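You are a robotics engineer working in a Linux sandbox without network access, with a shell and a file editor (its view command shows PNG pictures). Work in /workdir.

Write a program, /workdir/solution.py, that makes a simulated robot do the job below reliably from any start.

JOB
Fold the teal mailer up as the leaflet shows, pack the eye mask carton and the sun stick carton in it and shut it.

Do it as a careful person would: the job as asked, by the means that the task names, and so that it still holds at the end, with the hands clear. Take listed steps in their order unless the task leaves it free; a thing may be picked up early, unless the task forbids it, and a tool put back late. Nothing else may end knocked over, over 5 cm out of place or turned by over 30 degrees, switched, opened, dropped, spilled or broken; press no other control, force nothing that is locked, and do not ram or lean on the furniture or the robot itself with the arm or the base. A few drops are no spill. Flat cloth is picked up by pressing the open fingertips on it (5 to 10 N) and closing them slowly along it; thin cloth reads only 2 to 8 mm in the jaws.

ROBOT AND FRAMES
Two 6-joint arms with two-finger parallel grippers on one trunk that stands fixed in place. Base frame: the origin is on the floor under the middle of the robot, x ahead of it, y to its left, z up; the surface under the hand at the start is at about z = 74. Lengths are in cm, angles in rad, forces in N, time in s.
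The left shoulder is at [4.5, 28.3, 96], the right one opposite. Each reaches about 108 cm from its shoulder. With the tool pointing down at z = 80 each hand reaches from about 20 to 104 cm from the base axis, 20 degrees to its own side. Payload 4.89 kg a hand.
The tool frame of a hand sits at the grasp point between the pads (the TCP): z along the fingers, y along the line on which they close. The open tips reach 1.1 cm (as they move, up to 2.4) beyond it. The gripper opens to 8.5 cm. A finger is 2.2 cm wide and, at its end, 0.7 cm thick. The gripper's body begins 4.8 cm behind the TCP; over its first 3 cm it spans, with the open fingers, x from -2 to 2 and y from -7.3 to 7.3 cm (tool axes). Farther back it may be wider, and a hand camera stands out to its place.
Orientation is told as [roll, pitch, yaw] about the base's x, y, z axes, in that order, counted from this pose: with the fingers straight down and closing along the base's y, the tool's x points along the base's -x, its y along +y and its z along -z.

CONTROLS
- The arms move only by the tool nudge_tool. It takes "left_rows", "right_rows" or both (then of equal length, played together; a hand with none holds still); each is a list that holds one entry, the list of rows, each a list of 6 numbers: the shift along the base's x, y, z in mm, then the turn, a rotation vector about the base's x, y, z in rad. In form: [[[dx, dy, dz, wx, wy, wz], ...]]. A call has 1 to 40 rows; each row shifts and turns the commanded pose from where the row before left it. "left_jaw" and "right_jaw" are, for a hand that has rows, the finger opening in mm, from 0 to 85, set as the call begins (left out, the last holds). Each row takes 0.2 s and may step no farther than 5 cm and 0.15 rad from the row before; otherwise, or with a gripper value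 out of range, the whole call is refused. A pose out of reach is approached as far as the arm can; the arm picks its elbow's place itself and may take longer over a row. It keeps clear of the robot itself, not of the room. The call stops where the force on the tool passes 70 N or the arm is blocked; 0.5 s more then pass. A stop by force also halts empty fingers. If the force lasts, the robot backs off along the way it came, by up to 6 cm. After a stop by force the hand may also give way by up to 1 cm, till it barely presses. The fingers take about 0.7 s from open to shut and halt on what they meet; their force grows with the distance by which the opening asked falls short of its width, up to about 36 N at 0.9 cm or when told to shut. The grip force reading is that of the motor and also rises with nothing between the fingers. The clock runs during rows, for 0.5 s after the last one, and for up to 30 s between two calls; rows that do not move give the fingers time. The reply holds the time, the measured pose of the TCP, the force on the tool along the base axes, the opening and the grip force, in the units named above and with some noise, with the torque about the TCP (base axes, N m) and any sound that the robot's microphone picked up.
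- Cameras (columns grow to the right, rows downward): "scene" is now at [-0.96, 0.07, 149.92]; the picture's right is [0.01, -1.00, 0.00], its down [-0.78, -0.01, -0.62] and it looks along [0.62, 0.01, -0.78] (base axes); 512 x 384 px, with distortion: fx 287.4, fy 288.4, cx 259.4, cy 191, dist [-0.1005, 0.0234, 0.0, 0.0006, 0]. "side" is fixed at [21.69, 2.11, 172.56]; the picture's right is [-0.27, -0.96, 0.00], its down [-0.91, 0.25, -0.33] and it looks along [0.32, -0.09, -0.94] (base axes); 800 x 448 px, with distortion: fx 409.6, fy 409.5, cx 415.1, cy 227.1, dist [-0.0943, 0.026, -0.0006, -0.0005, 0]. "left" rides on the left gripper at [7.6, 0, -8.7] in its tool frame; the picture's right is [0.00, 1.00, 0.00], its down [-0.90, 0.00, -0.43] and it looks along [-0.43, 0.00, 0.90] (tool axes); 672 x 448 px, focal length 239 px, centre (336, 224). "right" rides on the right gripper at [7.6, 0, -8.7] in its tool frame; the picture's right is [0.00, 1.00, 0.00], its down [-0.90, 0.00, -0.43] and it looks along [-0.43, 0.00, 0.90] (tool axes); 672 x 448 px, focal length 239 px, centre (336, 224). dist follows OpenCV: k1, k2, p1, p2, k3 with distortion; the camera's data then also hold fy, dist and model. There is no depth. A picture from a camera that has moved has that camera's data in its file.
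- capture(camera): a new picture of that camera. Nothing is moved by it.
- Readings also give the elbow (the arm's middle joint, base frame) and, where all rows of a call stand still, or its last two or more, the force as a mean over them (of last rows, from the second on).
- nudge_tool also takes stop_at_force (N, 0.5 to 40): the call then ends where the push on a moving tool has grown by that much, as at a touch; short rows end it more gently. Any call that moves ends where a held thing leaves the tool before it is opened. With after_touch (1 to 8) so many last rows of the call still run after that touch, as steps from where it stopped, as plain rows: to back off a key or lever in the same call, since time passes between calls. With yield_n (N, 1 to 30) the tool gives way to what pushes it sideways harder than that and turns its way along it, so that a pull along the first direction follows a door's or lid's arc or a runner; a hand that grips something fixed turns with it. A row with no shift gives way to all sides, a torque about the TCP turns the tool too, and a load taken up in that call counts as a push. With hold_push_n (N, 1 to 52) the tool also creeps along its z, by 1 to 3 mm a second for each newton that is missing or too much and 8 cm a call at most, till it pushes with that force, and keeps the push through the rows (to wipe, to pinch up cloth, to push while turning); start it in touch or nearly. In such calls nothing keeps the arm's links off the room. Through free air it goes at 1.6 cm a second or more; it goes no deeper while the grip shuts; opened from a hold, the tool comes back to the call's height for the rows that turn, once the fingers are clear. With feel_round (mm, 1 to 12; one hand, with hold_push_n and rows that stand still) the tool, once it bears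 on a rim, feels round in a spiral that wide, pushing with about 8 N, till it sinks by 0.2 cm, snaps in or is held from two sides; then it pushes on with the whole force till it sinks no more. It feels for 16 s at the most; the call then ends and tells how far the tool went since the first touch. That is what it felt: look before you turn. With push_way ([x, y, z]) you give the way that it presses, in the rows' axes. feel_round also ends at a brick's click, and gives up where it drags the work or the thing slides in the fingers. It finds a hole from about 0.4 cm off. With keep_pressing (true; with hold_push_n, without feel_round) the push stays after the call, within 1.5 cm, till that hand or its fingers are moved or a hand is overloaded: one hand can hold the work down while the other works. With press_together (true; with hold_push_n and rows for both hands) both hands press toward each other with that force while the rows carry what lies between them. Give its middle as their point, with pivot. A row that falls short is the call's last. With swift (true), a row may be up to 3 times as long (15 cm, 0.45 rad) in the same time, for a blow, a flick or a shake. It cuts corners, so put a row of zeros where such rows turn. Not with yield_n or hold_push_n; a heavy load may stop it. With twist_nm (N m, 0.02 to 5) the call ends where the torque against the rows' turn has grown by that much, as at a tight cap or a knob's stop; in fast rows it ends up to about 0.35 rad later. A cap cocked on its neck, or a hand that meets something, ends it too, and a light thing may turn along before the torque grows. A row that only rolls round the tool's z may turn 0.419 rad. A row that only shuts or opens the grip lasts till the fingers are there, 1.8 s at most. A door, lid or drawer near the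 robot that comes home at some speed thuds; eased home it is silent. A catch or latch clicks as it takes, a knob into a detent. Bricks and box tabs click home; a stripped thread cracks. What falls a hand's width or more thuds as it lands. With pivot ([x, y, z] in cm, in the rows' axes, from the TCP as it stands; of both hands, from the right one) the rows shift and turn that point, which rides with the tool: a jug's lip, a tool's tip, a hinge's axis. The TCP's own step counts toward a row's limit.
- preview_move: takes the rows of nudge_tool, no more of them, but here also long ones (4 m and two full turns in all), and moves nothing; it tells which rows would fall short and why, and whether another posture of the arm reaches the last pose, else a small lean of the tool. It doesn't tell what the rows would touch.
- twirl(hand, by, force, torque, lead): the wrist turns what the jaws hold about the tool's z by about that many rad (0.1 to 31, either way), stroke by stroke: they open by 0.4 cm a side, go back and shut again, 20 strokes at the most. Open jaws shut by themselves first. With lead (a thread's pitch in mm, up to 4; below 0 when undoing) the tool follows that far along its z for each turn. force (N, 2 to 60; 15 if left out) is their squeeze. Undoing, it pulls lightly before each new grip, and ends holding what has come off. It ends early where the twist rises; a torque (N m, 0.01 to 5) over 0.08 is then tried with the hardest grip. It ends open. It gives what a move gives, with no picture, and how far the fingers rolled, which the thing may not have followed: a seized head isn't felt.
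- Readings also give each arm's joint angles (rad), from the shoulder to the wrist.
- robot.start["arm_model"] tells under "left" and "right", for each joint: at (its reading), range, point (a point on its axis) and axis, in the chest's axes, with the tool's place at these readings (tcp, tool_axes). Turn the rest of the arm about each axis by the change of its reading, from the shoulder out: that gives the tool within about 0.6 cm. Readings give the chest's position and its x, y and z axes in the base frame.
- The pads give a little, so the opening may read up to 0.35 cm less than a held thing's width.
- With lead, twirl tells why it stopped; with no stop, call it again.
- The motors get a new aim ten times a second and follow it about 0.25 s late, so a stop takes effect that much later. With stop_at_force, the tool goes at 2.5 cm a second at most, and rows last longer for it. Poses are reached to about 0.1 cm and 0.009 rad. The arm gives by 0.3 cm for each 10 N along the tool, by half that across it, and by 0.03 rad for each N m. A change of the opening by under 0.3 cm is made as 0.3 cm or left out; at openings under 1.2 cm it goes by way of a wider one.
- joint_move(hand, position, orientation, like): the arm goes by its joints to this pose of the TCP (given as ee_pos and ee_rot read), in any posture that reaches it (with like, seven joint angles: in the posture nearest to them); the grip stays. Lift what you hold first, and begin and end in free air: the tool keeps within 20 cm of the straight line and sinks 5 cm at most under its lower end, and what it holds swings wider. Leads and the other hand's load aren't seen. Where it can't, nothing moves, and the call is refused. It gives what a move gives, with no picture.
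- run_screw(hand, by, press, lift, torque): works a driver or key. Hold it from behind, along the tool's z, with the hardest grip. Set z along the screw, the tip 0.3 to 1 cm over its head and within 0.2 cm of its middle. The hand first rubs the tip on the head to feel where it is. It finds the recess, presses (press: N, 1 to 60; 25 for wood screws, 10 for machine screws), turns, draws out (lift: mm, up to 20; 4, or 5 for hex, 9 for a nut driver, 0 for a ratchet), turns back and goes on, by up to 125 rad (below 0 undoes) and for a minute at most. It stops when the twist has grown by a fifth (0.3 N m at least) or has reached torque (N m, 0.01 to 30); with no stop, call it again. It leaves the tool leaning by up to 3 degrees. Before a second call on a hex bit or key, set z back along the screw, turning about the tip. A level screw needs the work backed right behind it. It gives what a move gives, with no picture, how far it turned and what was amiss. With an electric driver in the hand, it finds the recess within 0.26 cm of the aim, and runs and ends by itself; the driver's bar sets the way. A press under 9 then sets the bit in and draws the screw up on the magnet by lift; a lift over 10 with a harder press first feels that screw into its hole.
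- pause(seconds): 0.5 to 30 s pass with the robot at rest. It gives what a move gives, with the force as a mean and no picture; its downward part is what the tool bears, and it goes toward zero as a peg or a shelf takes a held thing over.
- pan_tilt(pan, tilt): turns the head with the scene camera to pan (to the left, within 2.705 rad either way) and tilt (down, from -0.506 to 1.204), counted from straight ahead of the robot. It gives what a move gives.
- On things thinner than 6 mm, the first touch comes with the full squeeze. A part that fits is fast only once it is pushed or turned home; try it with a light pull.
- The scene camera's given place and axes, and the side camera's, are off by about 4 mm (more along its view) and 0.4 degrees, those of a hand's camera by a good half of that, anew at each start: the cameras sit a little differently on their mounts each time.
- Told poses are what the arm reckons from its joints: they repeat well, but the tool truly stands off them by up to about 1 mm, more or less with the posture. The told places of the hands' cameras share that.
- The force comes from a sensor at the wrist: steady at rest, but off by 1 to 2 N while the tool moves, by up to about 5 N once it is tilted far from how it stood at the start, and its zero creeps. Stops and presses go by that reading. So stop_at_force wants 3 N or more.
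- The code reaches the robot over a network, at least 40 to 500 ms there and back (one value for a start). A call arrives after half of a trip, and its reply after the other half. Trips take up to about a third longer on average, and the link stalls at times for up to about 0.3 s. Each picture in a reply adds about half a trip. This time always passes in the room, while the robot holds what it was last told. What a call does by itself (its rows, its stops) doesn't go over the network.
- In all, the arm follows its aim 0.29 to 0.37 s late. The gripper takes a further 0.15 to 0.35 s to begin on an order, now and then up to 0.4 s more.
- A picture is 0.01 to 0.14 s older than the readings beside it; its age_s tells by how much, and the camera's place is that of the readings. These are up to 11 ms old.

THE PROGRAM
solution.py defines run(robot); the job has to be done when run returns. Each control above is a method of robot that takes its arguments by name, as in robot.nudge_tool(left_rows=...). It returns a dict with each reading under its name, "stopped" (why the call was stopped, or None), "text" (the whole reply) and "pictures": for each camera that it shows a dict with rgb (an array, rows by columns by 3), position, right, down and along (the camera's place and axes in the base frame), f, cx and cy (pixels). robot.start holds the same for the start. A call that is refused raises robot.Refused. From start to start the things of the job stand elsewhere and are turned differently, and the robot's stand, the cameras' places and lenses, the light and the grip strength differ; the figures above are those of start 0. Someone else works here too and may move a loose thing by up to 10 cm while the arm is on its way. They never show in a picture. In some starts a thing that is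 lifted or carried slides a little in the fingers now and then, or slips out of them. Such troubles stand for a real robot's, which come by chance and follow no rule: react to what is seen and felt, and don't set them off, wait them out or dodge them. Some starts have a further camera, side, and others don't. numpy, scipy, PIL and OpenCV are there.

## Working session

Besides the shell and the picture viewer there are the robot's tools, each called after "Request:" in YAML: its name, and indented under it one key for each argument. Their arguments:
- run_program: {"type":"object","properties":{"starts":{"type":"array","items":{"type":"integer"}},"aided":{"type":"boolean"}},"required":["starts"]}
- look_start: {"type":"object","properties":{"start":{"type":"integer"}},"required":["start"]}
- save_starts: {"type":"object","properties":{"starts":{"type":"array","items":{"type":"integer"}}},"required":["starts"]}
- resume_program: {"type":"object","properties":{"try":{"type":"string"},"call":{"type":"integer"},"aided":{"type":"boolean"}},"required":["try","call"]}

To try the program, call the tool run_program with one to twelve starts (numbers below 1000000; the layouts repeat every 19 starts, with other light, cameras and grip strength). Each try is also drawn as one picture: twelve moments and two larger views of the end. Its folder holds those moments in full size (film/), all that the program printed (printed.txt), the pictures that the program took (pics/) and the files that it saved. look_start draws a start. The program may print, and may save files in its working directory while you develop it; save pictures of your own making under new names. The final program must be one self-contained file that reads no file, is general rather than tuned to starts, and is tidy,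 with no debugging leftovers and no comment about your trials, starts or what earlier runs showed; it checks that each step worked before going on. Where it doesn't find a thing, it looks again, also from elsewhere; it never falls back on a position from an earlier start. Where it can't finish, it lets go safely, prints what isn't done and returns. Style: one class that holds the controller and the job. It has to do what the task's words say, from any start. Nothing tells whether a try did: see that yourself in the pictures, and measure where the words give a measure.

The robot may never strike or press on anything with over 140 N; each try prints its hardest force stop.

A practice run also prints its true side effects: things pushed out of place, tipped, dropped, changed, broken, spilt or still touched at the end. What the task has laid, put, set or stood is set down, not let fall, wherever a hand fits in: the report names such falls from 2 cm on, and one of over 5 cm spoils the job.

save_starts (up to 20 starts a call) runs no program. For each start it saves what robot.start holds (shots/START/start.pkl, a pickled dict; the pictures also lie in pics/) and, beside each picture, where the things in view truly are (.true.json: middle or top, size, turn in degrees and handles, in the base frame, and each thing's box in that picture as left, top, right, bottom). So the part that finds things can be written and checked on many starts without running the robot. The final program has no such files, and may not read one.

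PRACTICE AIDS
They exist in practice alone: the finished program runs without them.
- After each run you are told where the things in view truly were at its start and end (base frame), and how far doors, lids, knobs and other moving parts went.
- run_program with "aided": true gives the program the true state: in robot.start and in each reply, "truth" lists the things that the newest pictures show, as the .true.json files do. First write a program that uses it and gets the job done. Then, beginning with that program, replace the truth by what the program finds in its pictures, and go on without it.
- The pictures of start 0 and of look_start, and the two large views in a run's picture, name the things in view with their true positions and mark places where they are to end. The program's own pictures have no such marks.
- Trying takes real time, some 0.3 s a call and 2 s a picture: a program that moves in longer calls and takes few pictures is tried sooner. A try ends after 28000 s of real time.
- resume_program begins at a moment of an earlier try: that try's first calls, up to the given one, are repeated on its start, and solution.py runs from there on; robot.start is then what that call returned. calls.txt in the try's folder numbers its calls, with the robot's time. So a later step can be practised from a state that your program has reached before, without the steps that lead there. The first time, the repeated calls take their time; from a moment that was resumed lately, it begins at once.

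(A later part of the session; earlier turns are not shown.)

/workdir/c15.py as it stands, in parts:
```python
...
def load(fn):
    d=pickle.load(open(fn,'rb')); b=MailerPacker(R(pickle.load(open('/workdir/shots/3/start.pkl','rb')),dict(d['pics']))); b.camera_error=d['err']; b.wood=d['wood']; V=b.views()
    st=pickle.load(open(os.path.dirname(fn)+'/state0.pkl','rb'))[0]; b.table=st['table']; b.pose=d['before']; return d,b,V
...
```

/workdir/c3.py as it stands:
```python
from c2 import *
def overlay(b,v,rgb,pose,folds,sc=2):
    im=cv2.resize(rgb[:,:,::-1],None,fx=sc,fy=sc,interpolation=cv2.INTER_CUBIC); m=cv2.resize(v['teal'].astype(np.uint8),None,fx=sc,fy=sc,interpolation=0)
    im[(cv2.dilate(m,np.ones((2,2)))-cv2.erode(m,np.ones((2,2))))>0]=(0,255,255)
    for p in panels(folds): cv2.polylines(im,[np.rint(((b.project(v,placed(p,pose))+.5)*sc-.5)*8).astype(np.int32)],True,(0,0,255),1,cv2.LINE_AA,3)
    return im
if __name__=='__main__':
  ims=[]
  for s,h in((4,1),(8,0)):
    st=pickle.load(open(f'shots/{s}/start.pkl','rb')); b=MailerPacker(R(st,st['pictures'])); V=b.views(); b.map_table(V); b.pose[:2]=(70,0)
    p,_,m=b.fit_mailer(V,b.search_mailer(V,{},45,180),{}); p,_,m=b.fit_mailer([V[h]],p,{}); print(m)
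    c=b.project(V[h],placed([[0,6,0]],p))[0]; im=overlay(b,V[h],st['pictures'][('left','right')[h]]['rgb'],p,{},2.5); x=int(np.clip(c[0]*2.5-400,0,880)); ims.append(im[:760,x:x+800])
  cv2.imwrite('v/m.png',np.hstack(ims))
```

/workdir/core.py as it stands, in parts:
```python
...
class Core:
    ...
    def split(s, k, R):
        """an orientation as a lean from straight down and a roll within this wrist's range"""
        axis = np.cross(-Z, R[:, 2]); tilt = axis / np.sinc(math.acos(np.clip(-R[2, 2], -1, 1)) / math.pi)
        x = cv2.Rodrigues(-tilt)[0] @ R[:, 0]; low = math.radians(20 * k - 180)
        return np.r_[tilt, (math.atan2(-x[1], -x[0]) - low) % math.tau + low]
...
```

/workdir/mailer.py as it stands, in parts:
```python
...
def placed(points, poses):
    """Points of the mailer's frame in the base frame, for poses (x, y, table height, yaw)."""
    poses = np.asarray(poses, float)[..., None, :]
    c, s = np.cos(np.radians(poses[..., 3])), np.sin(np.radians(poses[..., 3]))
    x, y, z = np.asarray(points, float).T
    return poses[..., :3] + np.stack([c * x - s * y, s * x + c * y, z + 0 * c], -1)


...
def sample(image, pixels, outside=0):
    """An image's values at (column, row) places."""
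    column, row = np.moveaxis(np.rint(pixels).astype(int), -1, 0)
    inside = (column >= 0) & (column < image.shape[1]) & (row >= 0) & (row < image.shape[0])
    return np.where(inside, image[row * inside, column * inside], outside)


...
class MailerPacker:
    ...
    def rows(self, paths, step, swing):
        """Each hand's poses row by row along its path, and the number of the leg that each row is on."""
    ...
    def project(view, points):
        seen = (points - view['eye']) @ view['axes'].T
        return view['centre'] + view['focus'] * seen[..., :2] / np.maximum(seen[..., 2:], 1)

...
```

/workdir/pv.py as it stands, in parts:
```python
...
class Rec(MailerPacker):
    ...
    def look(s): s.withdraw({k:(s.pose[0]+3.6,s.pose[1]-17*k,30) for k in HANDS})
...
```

Request:
resume_program:
  try: "044_start27"
  call: 87
  aided: true

```text
start 27: the program ran to its end; ended at 189 s after 8 calls; force stops 1, the hardest at 70 N; side effects: none; picture: runs/045_start27/film.png
truly, at the start (base frame, cm): teal mailer middle [63.5, -6.2, 74.1], turned 164.0 degrees; eye mask carton middle [52.2, 21.9, 74.9], turned -156.0 degrees; teal mailer inside top [63.4, -6.6, 74.3], turned 164.0 degrees; sun stick carton middle [75.3, -36.8, 74.9], turned -71.0 degrees; teal mailer tuck flap middle [57.1, -28.2, 74.1], turned to -0.0 degrees (shut 90.0, open 0.0); teal mailer left lid wing middle [69.1, -24.0, 74.1], turned to 0.0 degrees (shut 90.0, open 0.0); teal mailer lid middle [59.2, -21.1, 74.1], turned to -0.0 degrees (shut 90.0, open 0.0); teal mailer right front ear middle [55.0, 4.3, 74.1], turned to -0.0 degrees (shut 90.0, open 0.0); teal mailer left back ear middle [72.0, -16.7, 74.1], turned to 0.0 degrees (shut 90.0, open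 0.0); teal mailer back wall middle [61.3, -13.8, 74.1], turned to -0.0 degrees (shut 90.0, open 0.0); teal mailer right lid wing middle [49.2, -18.2, 74.1], turned to 0.0 degrees (shut 90.0, open 0.0); teal mailer right wall top middle [48.5, -1.9, 74.1], turned to -0.0 degrees (shut 90.0, open 0.0); teal mailer right inner wall middle [45.5, -1.0, 74.1], turned to -0.0 degrees (shut 90.0, open 0.0); teal mailer right outer wall middle [51.7, -2.8, 74.1], turned to -0.0 degrees (shut 90.0, open 0.0); teal mailer front wall middle [65.7, 1.3, 74.1], turned to 0.0 degrees (shut 90.0, open 0.0); teal mailer right back ear middle [50.7, -10.5, 74.1], turned to 0.0 degrees (shut 90.0, open 0.0)
truly, at the end (base frame, cm): teal mailer middle [41.5, 0.7, 74.2], turned -99.0 degrees; eye mask carton middle [52.3, 31.5, 74.9], turned 180.0 degrees; teal mailer inside top [41.9, 0.6, 74.3], turned -99.0 degrees; sun stick carton middle [75.3, -36.8, 74.9], turned -71.0 degrees; teal mailer left wall top middle [44.0, 16.1, 74.2], turned to -1.0 degrees (shut 90.0, open 0.0); teal mailer left inner wall middle [44.5, 19.2, 74.1], turned to 0.9 degrees (shut 90.0, open 0.0); teal mailer left back ear middle [48.7, 10.8, 76.9], turned to -1.0 degrees (shut 90.0, open 0.0); teal mailer left lid wing middle [49.9, 9.8, 84.6], turned to 0.0 degrees (shut 90.0, open 0.0); teal mailer left outer wall middle [43.5, 12.8, 74.2], turned to 0.1 degrees (shut 90.0, open 0.0); teal mailer left front ear middle [37.8, 12.5, 76.9], turned to -0.8 degrees (shut 90.0, open 0.0); teal mailer right lid wing middle [46.6, -10.6, 84.6], turned to 0.0 degrees (shut 90.0, open 0.0); teal mailer lid middle [48.2, -0.4, 84.6], turned to 0.7 degrees (shut 90.0, open 0.0); teal mailer back wall middle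 [46.9, -0.2, 77.1], turned to 79.2 degrees (shut 90.0, open 0.0); teal mailer front wall middle [36.1, 1.6, 77.0], turned to 78.3 degrees (shut 90.0, open 0.0); teal mailer tuck flap middle [49.5, -0.6, 91.8], turned to 1.1 degrees (shut 90.0, open 0.0); teal mailer right back ear middle [45.1, -11.2, 76.9], turned to -1.0 degrees (shut 90.0, open 0.0)
truly, parts that move: teal mailer tuck flap turns from 90 (shut) to 0 (open) degrees: -0 at the start, -0 to 1.8 on the way, 1.1 at the end; teal mailer left lid wing turns from 90 (shut) to 0 (open) degrees: 0 at the start, 0 to 0 on the way, 0 at the end; teal mailer lid turns from 90 (shut) to 0 (open) degrees: -0 at the start, -0 to 10.7 on the way, 0.7 at the end; teal mailer right front ear turns from 90 (shut) to 0 (open) degrees: -0 at the start, -7.1 to -0 on the way, -0.8 at the end; teal mailer left back ear turns from 90 (shut) to 0 (open) degrees: 0 at the start, -9.1 to 0 on the way, -1 at the end; teal mailer back wall turns from 90 (shut) to 0 (open) degrees: -0 at the start, -0 to 140.5 on the way, 79.2 at the end; teal mailer right lid wing turns from 90 (shut) to 0 (open) degrees: 0 at the start, 0 to 0 on the way, 0 at the end; teal mailer right wall top turns from 90 (shut) to 0 (open) degrees: -0 at the start, -0 to 0.1 on the way, 0.1 at the end
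s t180.2 [46.25 17.15 76.59] F [-1.  1. 22.] w 4.82 g 4.6 box [44.9, 0.0, 74.2] -89.0 0 []  
2 t181.0 [46.26 17.26 76.7 ] F [-1.  2.  4.] w 4.64 g 0.3 box [41.5, 0.7, 74.2] -99.0 0 [] stopped in row 1 (left hand): the force on the tool passed its limit at 70 N (the readings 
2 t182.1 [46.26 17.2  76.8 ] F [-0.  0.  0.] w 4.57 g 0.0 box [41.5, 0.7, 74.2] -99.0 0 []  
2 t183.3 [46.25 17.2  77.  ] F [-0.  0.  0.] w 4.57 g 0.0 box [41.5, 0.7, 74.2] -99.0 0 []  
2 t184.4 [46.25 17.2  77.23] F [ 0.  0. -0.] w 4.57 g 0.1 box [41.5, 0.7, 74.2] -99.0 0 []  
2 t185.6 [46.24 17.19 77.4 ] F [-0. -0. -0.] w 4.57 g 0.1 box [41.5, 0.7, 74.2] -99.0 0 []  
5 t186.7 [46.25 17.21 77.91] F [-0.  0. -0.] w 4.61 g 0.1 box [41.5, 0.7, 74.2] -99.0 0 []  
10 t187.8 [46.24 17.2  78.94] F [-0.  0.  0.] w 4.61 g 0.1 box [41.5, 0.7, 74.2] -99.0 0 []  
30 t189.0 [46.22 17.21 81.9 ] F [-0.  0. -0.] w 4.61 g 0.1 box [41.5, 0.7, 74.2] -99.0 0 []
```

Request:
resume_program:
  try: "044_start50"
  call: 124
  aided: true

```text
start 50: the program ran to its end; ended at 269 s after 5 calls; force stops 0; side effects: gift left front ear is still touched; gift left back ear is still touched; gift right side is still touched; gift right inner is still touched; picture: runs/046_start50/film.png
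truly, at the start (base frame, cm): teal mailer middle [71.8, -4.5, 74.1], turned 169.0 degrees; eye mask carton middle [63.0, 34.2, 74.9], turned 137.0 degrees; teal mailer inside top [71.7, -4.9, 74.3], turned 169.0 degrees; sun stick carton middle [81.1, -37.5, 74.9], turned -47.0 degrees; teal mailer tuck flap middle [67.6, -27.0, 74.1], turned to -0.0 degrees (shut 90.0, open 0.0); teal mailer lid middle [68.9, -19.8, 74.1], turned to -0.0 degrees (shut 90.0, open 0.0); teal mailer left lid wing middle [79.1, -21.7, 74.1], turned to 0.0 degrees (shut 90.0, open 0.0); teal mailer right front ear middle [62.3, 5.1, 74.1], turned to -0.0 degrees (shut 90.0, open 0.0); teal mailer right lid wing middle [58.8, -17.9, 74.1], turned to 0.0 degrees (shut 90.0, open 0.0); teal mailer right inner wall middle [53.4, -1.0, 74.1], turned to -0.0 degrees (shut 90.0, open 0.0); teal mailer right wall top middle [56.5, -1.6, 74.1], turned to -0.0 degrees (shut 90.0, open 0.0); teal mailer back wall middle [70.4, -12.2, 74.1], turned to -0.0 degrees (shut 90.0, open 0.0); teal mailer right outer wall middle [59.7, -2.2, 74.1], turned to -0.0 degrees (shut 90.0, open 0.0); teal mailer left back ear middle [81.3, -14.1, 74.1], turned to 0.0 degrees (shut 90.0, open 0.0); teal mailer front wall middle [73.3, 3.2, 74.1], turned to 0.0 degrees (shut 90.0, open 0.0); teal mailer right back ear middle [59.5, -10.0, 74.1], turned to 0.0 degrees (shut 90.0, open 0.0)
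truly, at the end (base frame, cm): teal mailer middle [54.5, 0.1, 74.1], turned -92.0 degrees; eye mask carton middle [63.0, 34.2, 74.9], turned 137.0 degrees; teal mailer inside top [54.9, 0.1, 74.3], turned -92.0 degrees; sun stick carton middle [81.1, -37.5, 74.9], turned -47.0 degrees; teal mailer right inner wall middle [54.3, -8.6, 77.3], turned to 99.1 degrees (shut 90.0, open 0.0); teal mailer right outer wall middle [54.3, -9.3, 77.1], turned to 89.7 degrees (shut 90.0, open 0.0); teal mailer right front ear middle [51.4, -8.9, 77.0], turned to 89.4 degrees (shut 90.0, open 0.0); teal mailer right wall top middle [54.3, -8.9, 80.1], turned to 81.3 degrees (shut 90.0, open 0.0); teal mailer left front ear middle [51.9, 9.2, 77.0], turned to 89.3 degrees (shut 90.0, open 0.0); teal mailer left back ear middle [57.7, 9.0, 77.1], turned to 89.4 degrees (shut 90.0, open 0.0); teal mailer right back ear middle [57.2, -9.0, 77.1], turned to 89.4 degrees (shut 90.0, open 0.0); teal mailer left outer wall middle [54.9, 12.4, 74.2], turned to 0.8 degrees (shut 90.0, open 0.0); teal mailer left wall top middle [54.9, 15.6, 74.2], turned to -0.8 degrees (shut 90.0, open 0.0); teal mailer left lid wing middle [60.3, 10.2, 84.8], turned to 0.0 degrees (shut 90.0, open 0.0); teal mailer right lid wing middle [59.7, -10.4, 84.8], turned to 1.4 degrees (shut 90.0, open 0.0); teal mailer front wall middle [49.5, 0.2, 77.1], turned to 87.3 degrees (shut 90.0, open 0.0)
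truly, parts that move: teal mailer tuck flap turns from 90 (shut) to 0 (open) degrees: -0 at the start, -0 to 1.7 on the way, 1.1 at the end; teal mailer lid turns from 90 (shut) to 0 (open) degrees: -0 at the start, -0 to 10.7 on the way, 1.1 at the end; teal mailer left lid wing turns from 90 (shut) to 0 (open) degrees: 0 at the start, 0 to 0 on the way, 0 at the end; teal mailer right front ear turns from 90 (shut) to 0 (open) degrees: -0 at the start, -6.2 to 147.6 on the way, 89.4 at the end; teal mailer right lid wing turns from 90 (shut) to 0 (open) degrees: 0 at the start, 0 to 1.5 on the way, 1.4 at the end; teal mailer right inner wall turns from 90 (shut) to 0 (open) degrees: -0 at the start, -0 to 108.7 on the way, 99.1 at the end; teal mailer right wall top turns from 90 (shut) to 0 (open) degrees: -0 at the start, -0 to 98.8 on the way, 81.3 at the end; teal mailer back wall turns from 90 (shut) to 0 (open) degrees: -0 at the start, -0 to 138.9 on the way, 85.9 at the end
s t260.4 [53.53 -8.05 78.23] F [-0.  1.  2.] w 4.03 g 0.1 box [54.5, 0.0, 74.1] -92.0 0 [90.1, 98.8, 48.8]  
down t261.5 [53.52 -8.03 77.63] F [-0.  1.  2.] w 4.03 g 0.6 box [54.5, 0.0, 74.1] -92.0 0 [90.0, 98.6, 52.4]  
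26 t264.0 [53.48 -8.01 77.63] F [-1.  0.  0.] w 2.64 g 0.7 box [54.5, 0.2, 74.2] -92.0 0 [88.8, 91.3, 69.3] stopped in row 5 (right hand): the held thing left the tool; the commanded pose is now the 
16 t266.3 [53.52 -8.52 77.64] F [-0. -0.  0.] w 1.8 g 4.4 box [54.5, 0.1, 74.1] -92.0 0 [89.0, 77.4, 92.7]  
7 t268.0 [53.53 -8.92 77.72] F [-1. -0.  2.] w 0.96 g 7.6 box [54.5, 0.1, 74.1] -92.0 0 [89.9, 71.5, 108.7]  
pull t269.3 [53.54 -8.93 77.46] F [-2. -1. 12.] w 0.96 g 7.9 box [54.5, 0.1, 74.1] -92.0 0 [89.6, 81.3, 99.1]  click
```

```bash
cd /workdir; cat c18.py; cat c10.py | head -30; ls runs/044_start40/*.pkl | tail -n 12 | xargs -n1 basename | tr '\n' ' '; grep -c locate runs/044_start40/log.txt; grep -E "STOP|picked|aside" runs/041_start27/log.txt | cut -c1-120
```

```text
from c15 import *
import re
for r in sorted(glob.glob('runs/041_start*')+glob.glob('runs/038_start*')):
    n=0; o=[]
    for l in open(r+'/log.txt'):
        n+=' locate ' in l
        m=re.search(r'packed (.*carton) (\w+) (.*)',l)
        if m:
            d,b,V=load(r+'/look%02d.pkl'%n); b.pose=d['pose']; c=CARTONS[m[1]][0]
            A=lambda xs,z:[sample(v[c],b.project(v,placed([(x,y,z) for x in xs for y in np.arange(-4,4.1,.5)],b.pose))).sum()/4 for v in V]
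            o.append('%s %s %s %s'%(c,b.is_packed(m[1],V),np.array(A(np.arange(-7,7.1,.5),3)),np.array(A((-9.2,-8.7,8.7,9.2),6.2))))
    print(r,*o,sep=' | ')
from c2 import *
import json,sys
from PIL import Image
def pic(fn):
    j=json.load(open(fn[:-4]+'.json')); d={k:np.array(v) if isinstance(v,list) else v for k,v in j.items()}; d['rgb']=np.array(Image.open(fn).convert('RGB')); return d
ST=pickle.load(open('/workdir/shots/3/start.pkl','rb'))
def viewof(fn):
    h='left' if 'left' in fn else 'right'; p=pic(fn); b=MailerPacker(R(ST,{h:p})); b.table=np.ones(GRID.shape[:2],bool); return b,b.view(-1 if h=='left' else 1),p
if __name__=='__main__':
  ims=[]
  for fn in sys.argv[1:]:
    b,v,p=viewof(fn); im=p['rgb'][:,:,::-1].copy(); m=im*0+128
    for k,c in(('wood',(80,120,160)),('green',(0,255,0)),('white',(255,255,255)),('orange',(0,128,255)),('teal',(160,160,0)),('hidden',(0,0,0))): m[v[k]]=c
    print(fn,[b.find_carton(n,[v]) for n in CARTONS],b.cartons); ims.append(np.hstack([im,m]))
  cv2.imwrite('/workdir/v/m.png',np.vstack(ims))
look09.pkl look10.pkl look11.pkl snap195.pkl snap197.pkl state0.pkl state1.pkl state2.pkl state3.pkl state4.pkl state5.pkl state6.pkl 11
[8 t16] picked eye mask carton -1 [52.74 22.06 23.66] w 5.15
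[13 t23] aside eye mask carton [ 52.51  31.25 179.55]
   call 65 STOP stopped in row 1 (left hand): the held thing left the tool; the commanded pose is now the measured one
   call 82 STOP stopped in row 3 (left hand): the held thing left the tool; the commanded pose is now the measured one
[218 t500] picked eye mask carton -1 [ 55.52  26.04 179.37] w 5.18
[232 t530] picked sun stick carton 1 [ 75.31 -36.05 111.13] w 2.95
   call 246 STOP stopped in row 4 (right hand): the held thing left the tool; the commanded pose is now the measured one
```

```bash
cd /workdir && cat c15.py | head -20; cat > c19.py <<'E'
# usage: c19.py look.pkl... : masks of saved looks + packed areas
from c15 import *
import sys
ims=[]
for fn in sys.argv[1:]:
    d,b,V=load(fn); b.pose=d['pose']; row=[]
    for v,(h,p) in zip(V,d['pics']):
        im=p['rgb'][:,:,::-1].copy(); m=im*0+128
        for k,c in(('wood',(80,120,160)),('green',(0,255,0)),('white',(255,255,255)),('orange',(0,128,255)),('teal',(160,160,0)),('hidden',(0,0,0))): m[v[k]]=c
        c=b.project(v,placed([(0,0,3)],b.pose))[0].astype(int); x0=int(np.clip(c[0]-90,0,492)); y0=int(np.clip(c[1]-75,0,298))
        row+=[cv2.resize(a[y0:y0+150,x0:x0+180],None,fx=2,fy=2,interpolation=cv2.INTER_NEAREST) for a in(im,m)]
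    ims.append(np.hstack(row))
    for c in('green','orange'):
        A=lambda xs,z:[sample(v[c],b.project(v,placed([(x,y,z) for x in xs for y in np.arange(-4,4.1,.5)],b.pose))).sum()/4 for v in V]
        print(fn,c,A(np.arange(-7,7.1,.5),3),A((-9.2,-8.7,8.7,9.2),6.2),b.wood)
cv2.imwrite('v/m.png',np.vstack(ims))
E
python c19.py runs/044_start40/look11.pkl; sed -i "s|glob.glob('runs/041_start\*')+glob.glob('runs/038_start\*')|glob.glob('runs/04[14]_start*')|" c18.py; python c18.py | cut -c1-200
```

```text
# checks of fold() on saved looks: python c15.py STEP look.pkl...
from c3 import *
import sys,glob
def load(fn):
    d=pickle.load(open(fn,'rb')); b=MailerPacker(R(pickle.load(open('/workdir/shots/3/start.pkl','rb')),dict(d['pics']))); b.camera_error=d['err']; b.wood=d['wood']; V=b.views()
    st=pickle.load(open(os.path.dirname(fn)+'/state0.pkl','rb'))[0]; b.table=st['table']; b.pose=d['before']; return d,b,V
def flat(b,views,crease):
    seen = np.concatenate([view['teal'][b.silhouette(view, b.pose, {**b.folds, crease: 0})& (distance_to(b.silhouette(view, b.pose, b.folds)) > 3)] for view in views])
    return '%s %d/%d'%(crease,seen.sum(),len(seen))
import os
if __name__=='__main__':
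  for fn in sys.argv[2:]:
    d,b,V=load(fn); A=d['truth'][1]
    if sys.argv[1]=='9': f={**d['asked'],'lid':91,'tuck':88}; L=['lid']; C=['tuck','lid']
    if sys.argv[1]=='6': f={**d['asked'],'lid':-29,'tuck':49}; L=['lid','left wing','right wing']; C=['tuck']
    if sys.argv[1]=='5': f=d['asked']; L=['front','back']; C=[h+' '+n for h in('left','right') for n in('outer wall','wall top','inner wall')]
    fit=b.fit_mailer(V,b.pose,f,L); ok=b.locate(V,f,L)
    print(fn,ok,'%.2f'%fit[2],(b.pose-d['truth'][0])[[0,1,3]].round(2),' '.join('%s=%.0f/%.0f'%(k,b.folds.get(k,0),A[k]) for k in L+['tuck'] if k in b.folds),*[flat(b,V,c) for c in C if b.folds])
runs/044_start40/look11.pkl green [np.float64(32.0), np.float64(45.5)] [np.float64(1.0), np.float64(0.75)] {-1: array([ 0.24, -0.27], dtype=float32), 1: array([ 0.24, -0.28], dtype=float32)}
runs/044_start40/look11.pkl orange [np.float64(0.0), np.float64(0.0)] [np.float64(0.0), np.float64(0.0)] {-1: array([ 0.24, -0.27], dtype=float32), 1: array([ 0.24, -0.28], dtype=float32)}
runs/041_start19
runs/041_start22 | green True [29.5 46. ] [0. 0.] | orange True [23.5  23.25] [0. 0.]
runs/041_start23 | green True [31.25 43.75] [1.25 0.  ] | orange True [22.5  25.25] [0. 0.]
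runs/041_start24 | green True [38.25 43.  ] [1.75 0.  ] | orange True [20.75 21.  ] [0. 0.]
runs/041_start25 | green True [15.75 49.25] [1.25 0.  ] | orange True [21.25 24.5 ] [0. 0.]
runs/041_start26 | green True [41.   48.25] [0.   1.25] | orange True [20.5  23.25] [0. 0.]
runs/041_start27 | green True [47.75 46.25] [1. 0.] | orange True [21.75 25.  ] [0. 0.]
runs/041_start29 | green True [16.5  46.75] [0. 0.] | orange True [22.   21.75] [0. 0.]
runs/041_start30 | green True [25.25 43.5 ] [1.25 0.  ] | orange False [16.   18.25] [2.5 3. ]
runs/041_start34 | green True [40. 42.] [1. 0.] | orange True [23.25 22.25] [0. 0.]
runs/041_start36 | green True [35.75 42.75] [0. 0.] | orange True [18.25 25.  ] [0. 0.]
runs/041_start37 | green True [37.75 46.75] [1.25 0.25] | orange True [21.  22.5] [0. 0.]
runs/044_start19 | green True [27.25 41.75] [0. 0.] | orange True [20.  25.5] [0. 0.]
runs/044_start24 | green True [35.5  44.75] [1. 0.] | orange True [21.   24.75] [0. 0.]
runs/044_start27
runs/044_start30 | green True [37.5 42.5] [1.5 0. ] | orange True [18.75 23.  ] [0. 0.]
runs/044_start34 | green True [24.  47.5] [1.25 0.  ] | orange True [25. 25.] [0. 0.]
runs/044_start39 | green True [15.  43.5] [0. 1.] | orange True [11.5  25.25] [0. 0.]
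runs/044_start40 | green False [32.  45.5] [1.   0.75]
runs/044_start47 | green True [41.25 45.5 ] [0. 0.] | orange True [24.25 23.25] [0. 0.]
runs/044_start50
runs/044_start51 | green True [31.25 44.  ] [1. 0.] | orange True [19.75 25.25] [0. 0.]
runs/044_start52 | green True [23.75 44.25] [0. 0.] | orange True [13. 23.] [0. 0.]
runs/044_start54 | green True [43.5  43.25] [0.75 0.  ] | orange True [24.5  23.75] [0. 0.]
```

View /workdir/v/m.png

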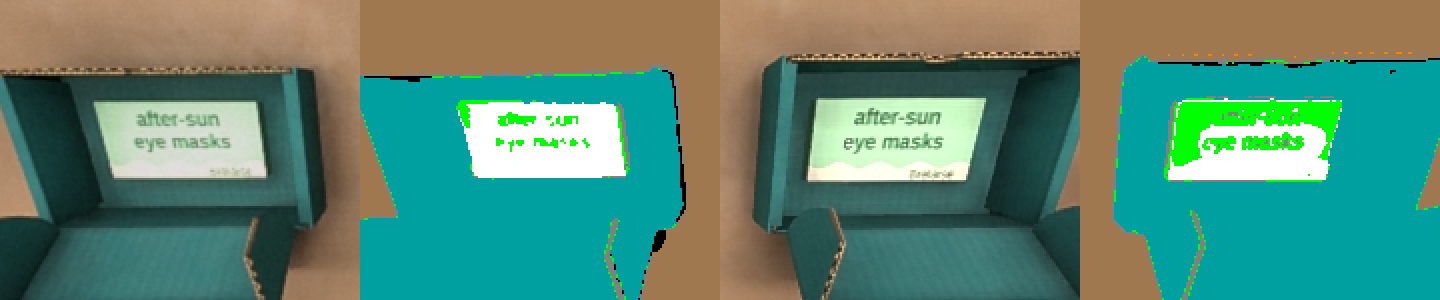

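```bash
cd /workdir && cat > looks.py <<'E'
# usage: looks.py STEP rundirs... -> the last look file of that step
import sys,re
for r in sys.argv[2:]:
    n=0
    for l in open(r+'/log.txt'):
        n+=' locate ' in l; 
        if ' locate ' in l: last=l
        if '] == %s '%sys.argv[1] in l and last.split()[0]==l.split()[0]: print(r+'/look%02d.pkl'%n)
E
python c15.py 5 $(python looks.py 5 runs/04[14]_start*) | sed 's/runs.//' | cut -c1-250
```

```text
Traceback (most recent call last):
  File "/workdir/c15.py", line 13, in <module>
    d,b,V=load(fn); A=d['truth'][1]
          ~~~~^^^^
  File "/workdir/c15.py", line 5, in load
    d=pickle.load(open(fn,'rb')); b=MailerPacker(R(pickle.load(open('/workdir/shots/3/start.pkl','rb')),dict(d['pics']))); b.camera_error=d['err']; b.wood=d['wood']; V=b.views()
                                                                                                                                                                        ~~~~~~~^^
  File "/workdir/mailer.py", line 302, in views
    return [self.view(k) for k in HANDS]
            ~~~~~~~~~^^^
  File "/workdir/mailer.py", line 282, in view
    picture = self.robot.capture(camera=HANDS[k])['pictures'][HANDS[k]]
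              ~~~~~~~~~~~~~~~~~~~~~~~~~~~~~~~~~~~~~~~~~~~~~~~^^^^^^^^^^
KeyError: 'left'
```

```bash
cd /workdir && python c15.py 5 $(python looks.py 5 runs/04[14]_start* | grep -v 041_start19) | sed 's/runs.//; s/ wall//g' | cut -c1-250
```

```text
041_start22/look10.pkl True 0.00 [ 0.22 -0.12 -0.31] front=91/89 back=89/89 left outer 0/3217 left top 0/81 left inner 0/0 right outer 0/3490 right top 0/70 right inner 0/0
041_start23/look10.pkl True 0.00 [ 0.16  0.04 -0.52] front=92/90 back=90/89 left outer 0/3225 left top 0/96 left inner 0/0 right outer 0/3481 right top 0/56 right inner 0/0
041_start24/look10.pkl True 0.00 [ 0.09 -0.15 -0.17] front=92/89 back=90/89 left outer 0/3222 left top 0/145 left inner 0/0 right outer 0/3455 right top 0/86 right inner 0/0
041_start25/look10.pkl True 0.01 [ 0.29 -0.22 -0.08] front=91/89 back=91/89 left outer 0/3199 left top 0/95 left inner 0/0 right outer 0/3491 right top 0/100 right inner 0/0
041_start26/look10.pkl True 0.01 [0.13 0.   0.25] front=91/89 back=89/89 left outer 0/3271 left top 0/128 left inner 0/0 right outer 0/3387 right top 0/101 right inner 0/0
041_start27/look14.pkl True 0.00 [ 0.17 -0.11  0.65] front=91/89 back=91/89 left outer 0/3133 left top 0/101 left inner 0/0 right outer 0/3403 right top 0/110 right inner 0/0
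041_start29/look10.pkl True 0.00 [ 0.2  -0.07 -0.07] front=91/89 back=90/89 left outer 0/3221 left top 0/141 left inner 0/0 right outer 0/3364 right top 0/62 right inner 0/0
041_start30/look10.pkl True 0.00 [ 0.18 -0.22  0.15] front=91/89 back=91/89 left outer 0/3214 left top 0/104 left inner 0/0 right outer 0/3447 right top 0/49 right inner 0/0
041_start34/look10.pkl True 0.00 [ 0.09 -0.12  0.13] front=92/89 back=90/89 left outer 0/3208 left top 0/133 left inner 0/0 right outer 0/3461 right top 0/115 right inner 0/0
041_start36/look10.pkl True 0.00 [0.33 0.12 0.31] front=91/89 back=91/89 left outer 0/3206 left top 0/126 left inner 0/0 right outer 0/3571 right top 0/89 right inner 0/0
041_start37/look10.pkl True 0.01 [ 0.2  -0.07  0.51] front=91/89 back=89/89 left outer 0/3239 left top 0/113 left inner 0/0 right outer 0/3476 right top 0/111 right inner 0/0
044_start19/look11.pkl True 0.00 [ 0.14 -0.01  0.05] front=91/89 back=89/89 left outer 187/3226 left top 134/134 left inner 0/0 right outer 0/3427 right top 0/128 right inner 0/0
044_start24/look09.pkl True 0.00 [ 0.06 -0.04  0.26] front=91/89 back=90/89 left outer 0/3237 left top 0/135 left inner 0/0 right outer 0/3422 right top 0/91 right inner 0/0
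044_start30/look09.pkl True 0.00 [ 0.27 -0.14  0.08] front=91/89 back=90/89 left outer 0/3167 left top 0/136 left inner 0/0 right outer 0/3465 right top 0/74 right inner 0/0
044_start34/look09.pkl True 0.00 [ 0.22 -0.01 -0.06] front=91/90 back=91/89 left outer 0/3234 left top 0/131 left inner 0/0 right outer 0/3539 right top 0/67 right inner 0/0
044_start39/look09.pkl True 0.01 [ 0.12 -0.11  0.16] front=91/89 back=90/89 left outer 0/3237 left top 0/129 left inner 0/0 right outer 0/3407 right top 0/127 right inner 0/0
044_start40/look09.pkl True 0.00 [ 0.26 -0.14  0.07] front=91/89 back=95/89 left outer 0/3273 left top 0/129 left inner 0/0 right outer 0/3523 right top 0/96 right inner 0/0
044_start47/look09.pkl True 0.01 [ 0.23 -0.01 -0.18] front=91/89 back=91/89 left outer 0/3188 left top 0/126 left inner 0/0 right outer 0/3489 right top 0/122 right inner 0/0
044_start51/look09.pkl True 0.00 [0.31 0.04 0.06] front=90/89 back=90/89 left outer 0/3134 left top 0/105 left inner 0/0 right outer 0/3528 right top 0/110 right inner 0/0
044_start52/look07.pkl True 0.01 [ 0.21 -0.05 -0.63] front=91/89 back=92/89 left outer 0/3195 left top 0/137 left inner 0/0 right outer 0/3510 right top 0/96 right inner 0/0
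044_start54/look09.pkl True 0.00 [0.25 0.02 0.06] front=91/89 back=93/89 left outer 0/3234 left top 0/132 left inner 0/0 right outer 0/3506 right top 0/98 right inner 0/0
```

```bash
cd /workdir && python c19.py runs/044_start19/look11.pkl | cut -c1-100; grep -E "locate|==" runs/044_start19/log.txt | tail -n 12 | cut -c1-150
```

```text
runs/044_start19/look11.pkl green [np.float64(0.0), np.float64(0.0)] [np.float64(0.0), np.float64(0.
runs/044_start19/look11.pkl orange [np.float64(0.0), np.float64(0.0)] [np.float64(0.0), np.float64(0
[118 t242] locate 1 mis 0.01 (39.6 0.3 73.99 -89.5) err 0.00 0.23 -0.5 B=80/81 F=84/81
[118 t242] == 4 fold the right ears in Fmax 33 3
[174 t342] locate 1 mis 0.00 (48.1 -0.0 73.99 -90.0) err 0.14 -0.01 0.0 B=89/89 F=91/89
[174 t342] == 5 roll the side walls in Fmax 13 12
[210 t441] locate 1 mis 0.02 (48.2 -0.1 73.99 -90.0) err 0.23 0.04 0.0 lid=-30/-28 Lw=92/97 Rw=98/97
[210 t441] == 6 fold the wings and the tuck flap Fmax 9 6
[225 t466] locate 1 mis 0.01 (48.7 -0.1 73.99 -90.0) err 0.19 -0.00 -0.0 lid=-29/-28
[225 t466] == 7 pack the eye mask carton Fmax 2 1
[240 t490] locate 1 mis 0.02 (48.6 -0.1 73.99 -89.9) err 0.14 -0.00 0.1 lid=-30/-28
[240 t490] == 8 pack the sun stick carton Fmax 1 1
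[258 t531] locate 1 mis 0.00 (48.2 -0.2 73.99 -91.3) err 0.11 -0.06 -0.3 lid=91/92
[258 t531] == 9 shut the lid Fmax 23 11
```

View /workdir/v/m.png

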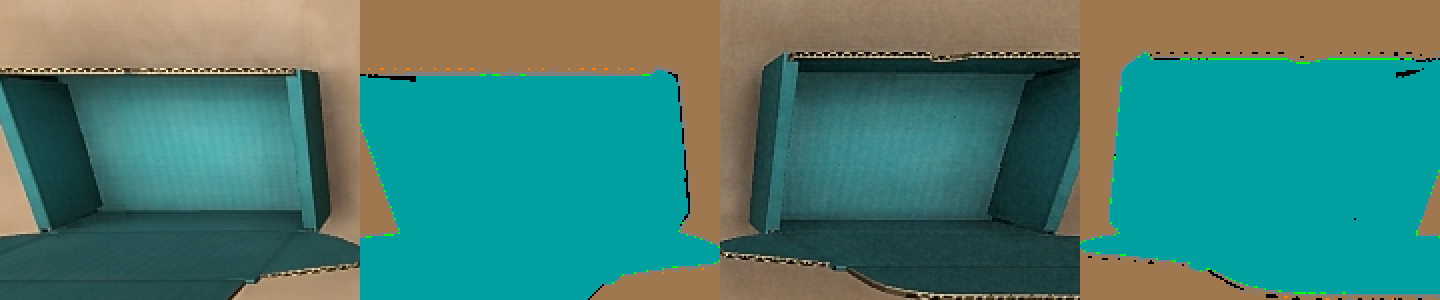

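```bash
cd /workdir && python - <<'E'
from c15 import *
d,b,V=load('runs/044_start19/look11.pkl'); rows=[]
for v,(h,p) in zip(V,d['pics']):
    im=p['rgb'][:,:,::-1].copy(); m=im*0+128
    for k,c in(('wood',(80,120,160)),('white',(255,255,255)),('green',(0,255,0)),('orange',(0,128,255)),('teal',(160,160,0)),('hidden',(0,0,0))): m[v[k]]=c
    rows.append(np.hstack([im,m]))
cv2.imwrite('v/m.png',np.vstack(rows)); print(b.wood)
E
```

```text
{-1: array([ 0.18, -0.24], dtype=float32), 1: array([ 0.16, -0.23], dtype=float32)}
```

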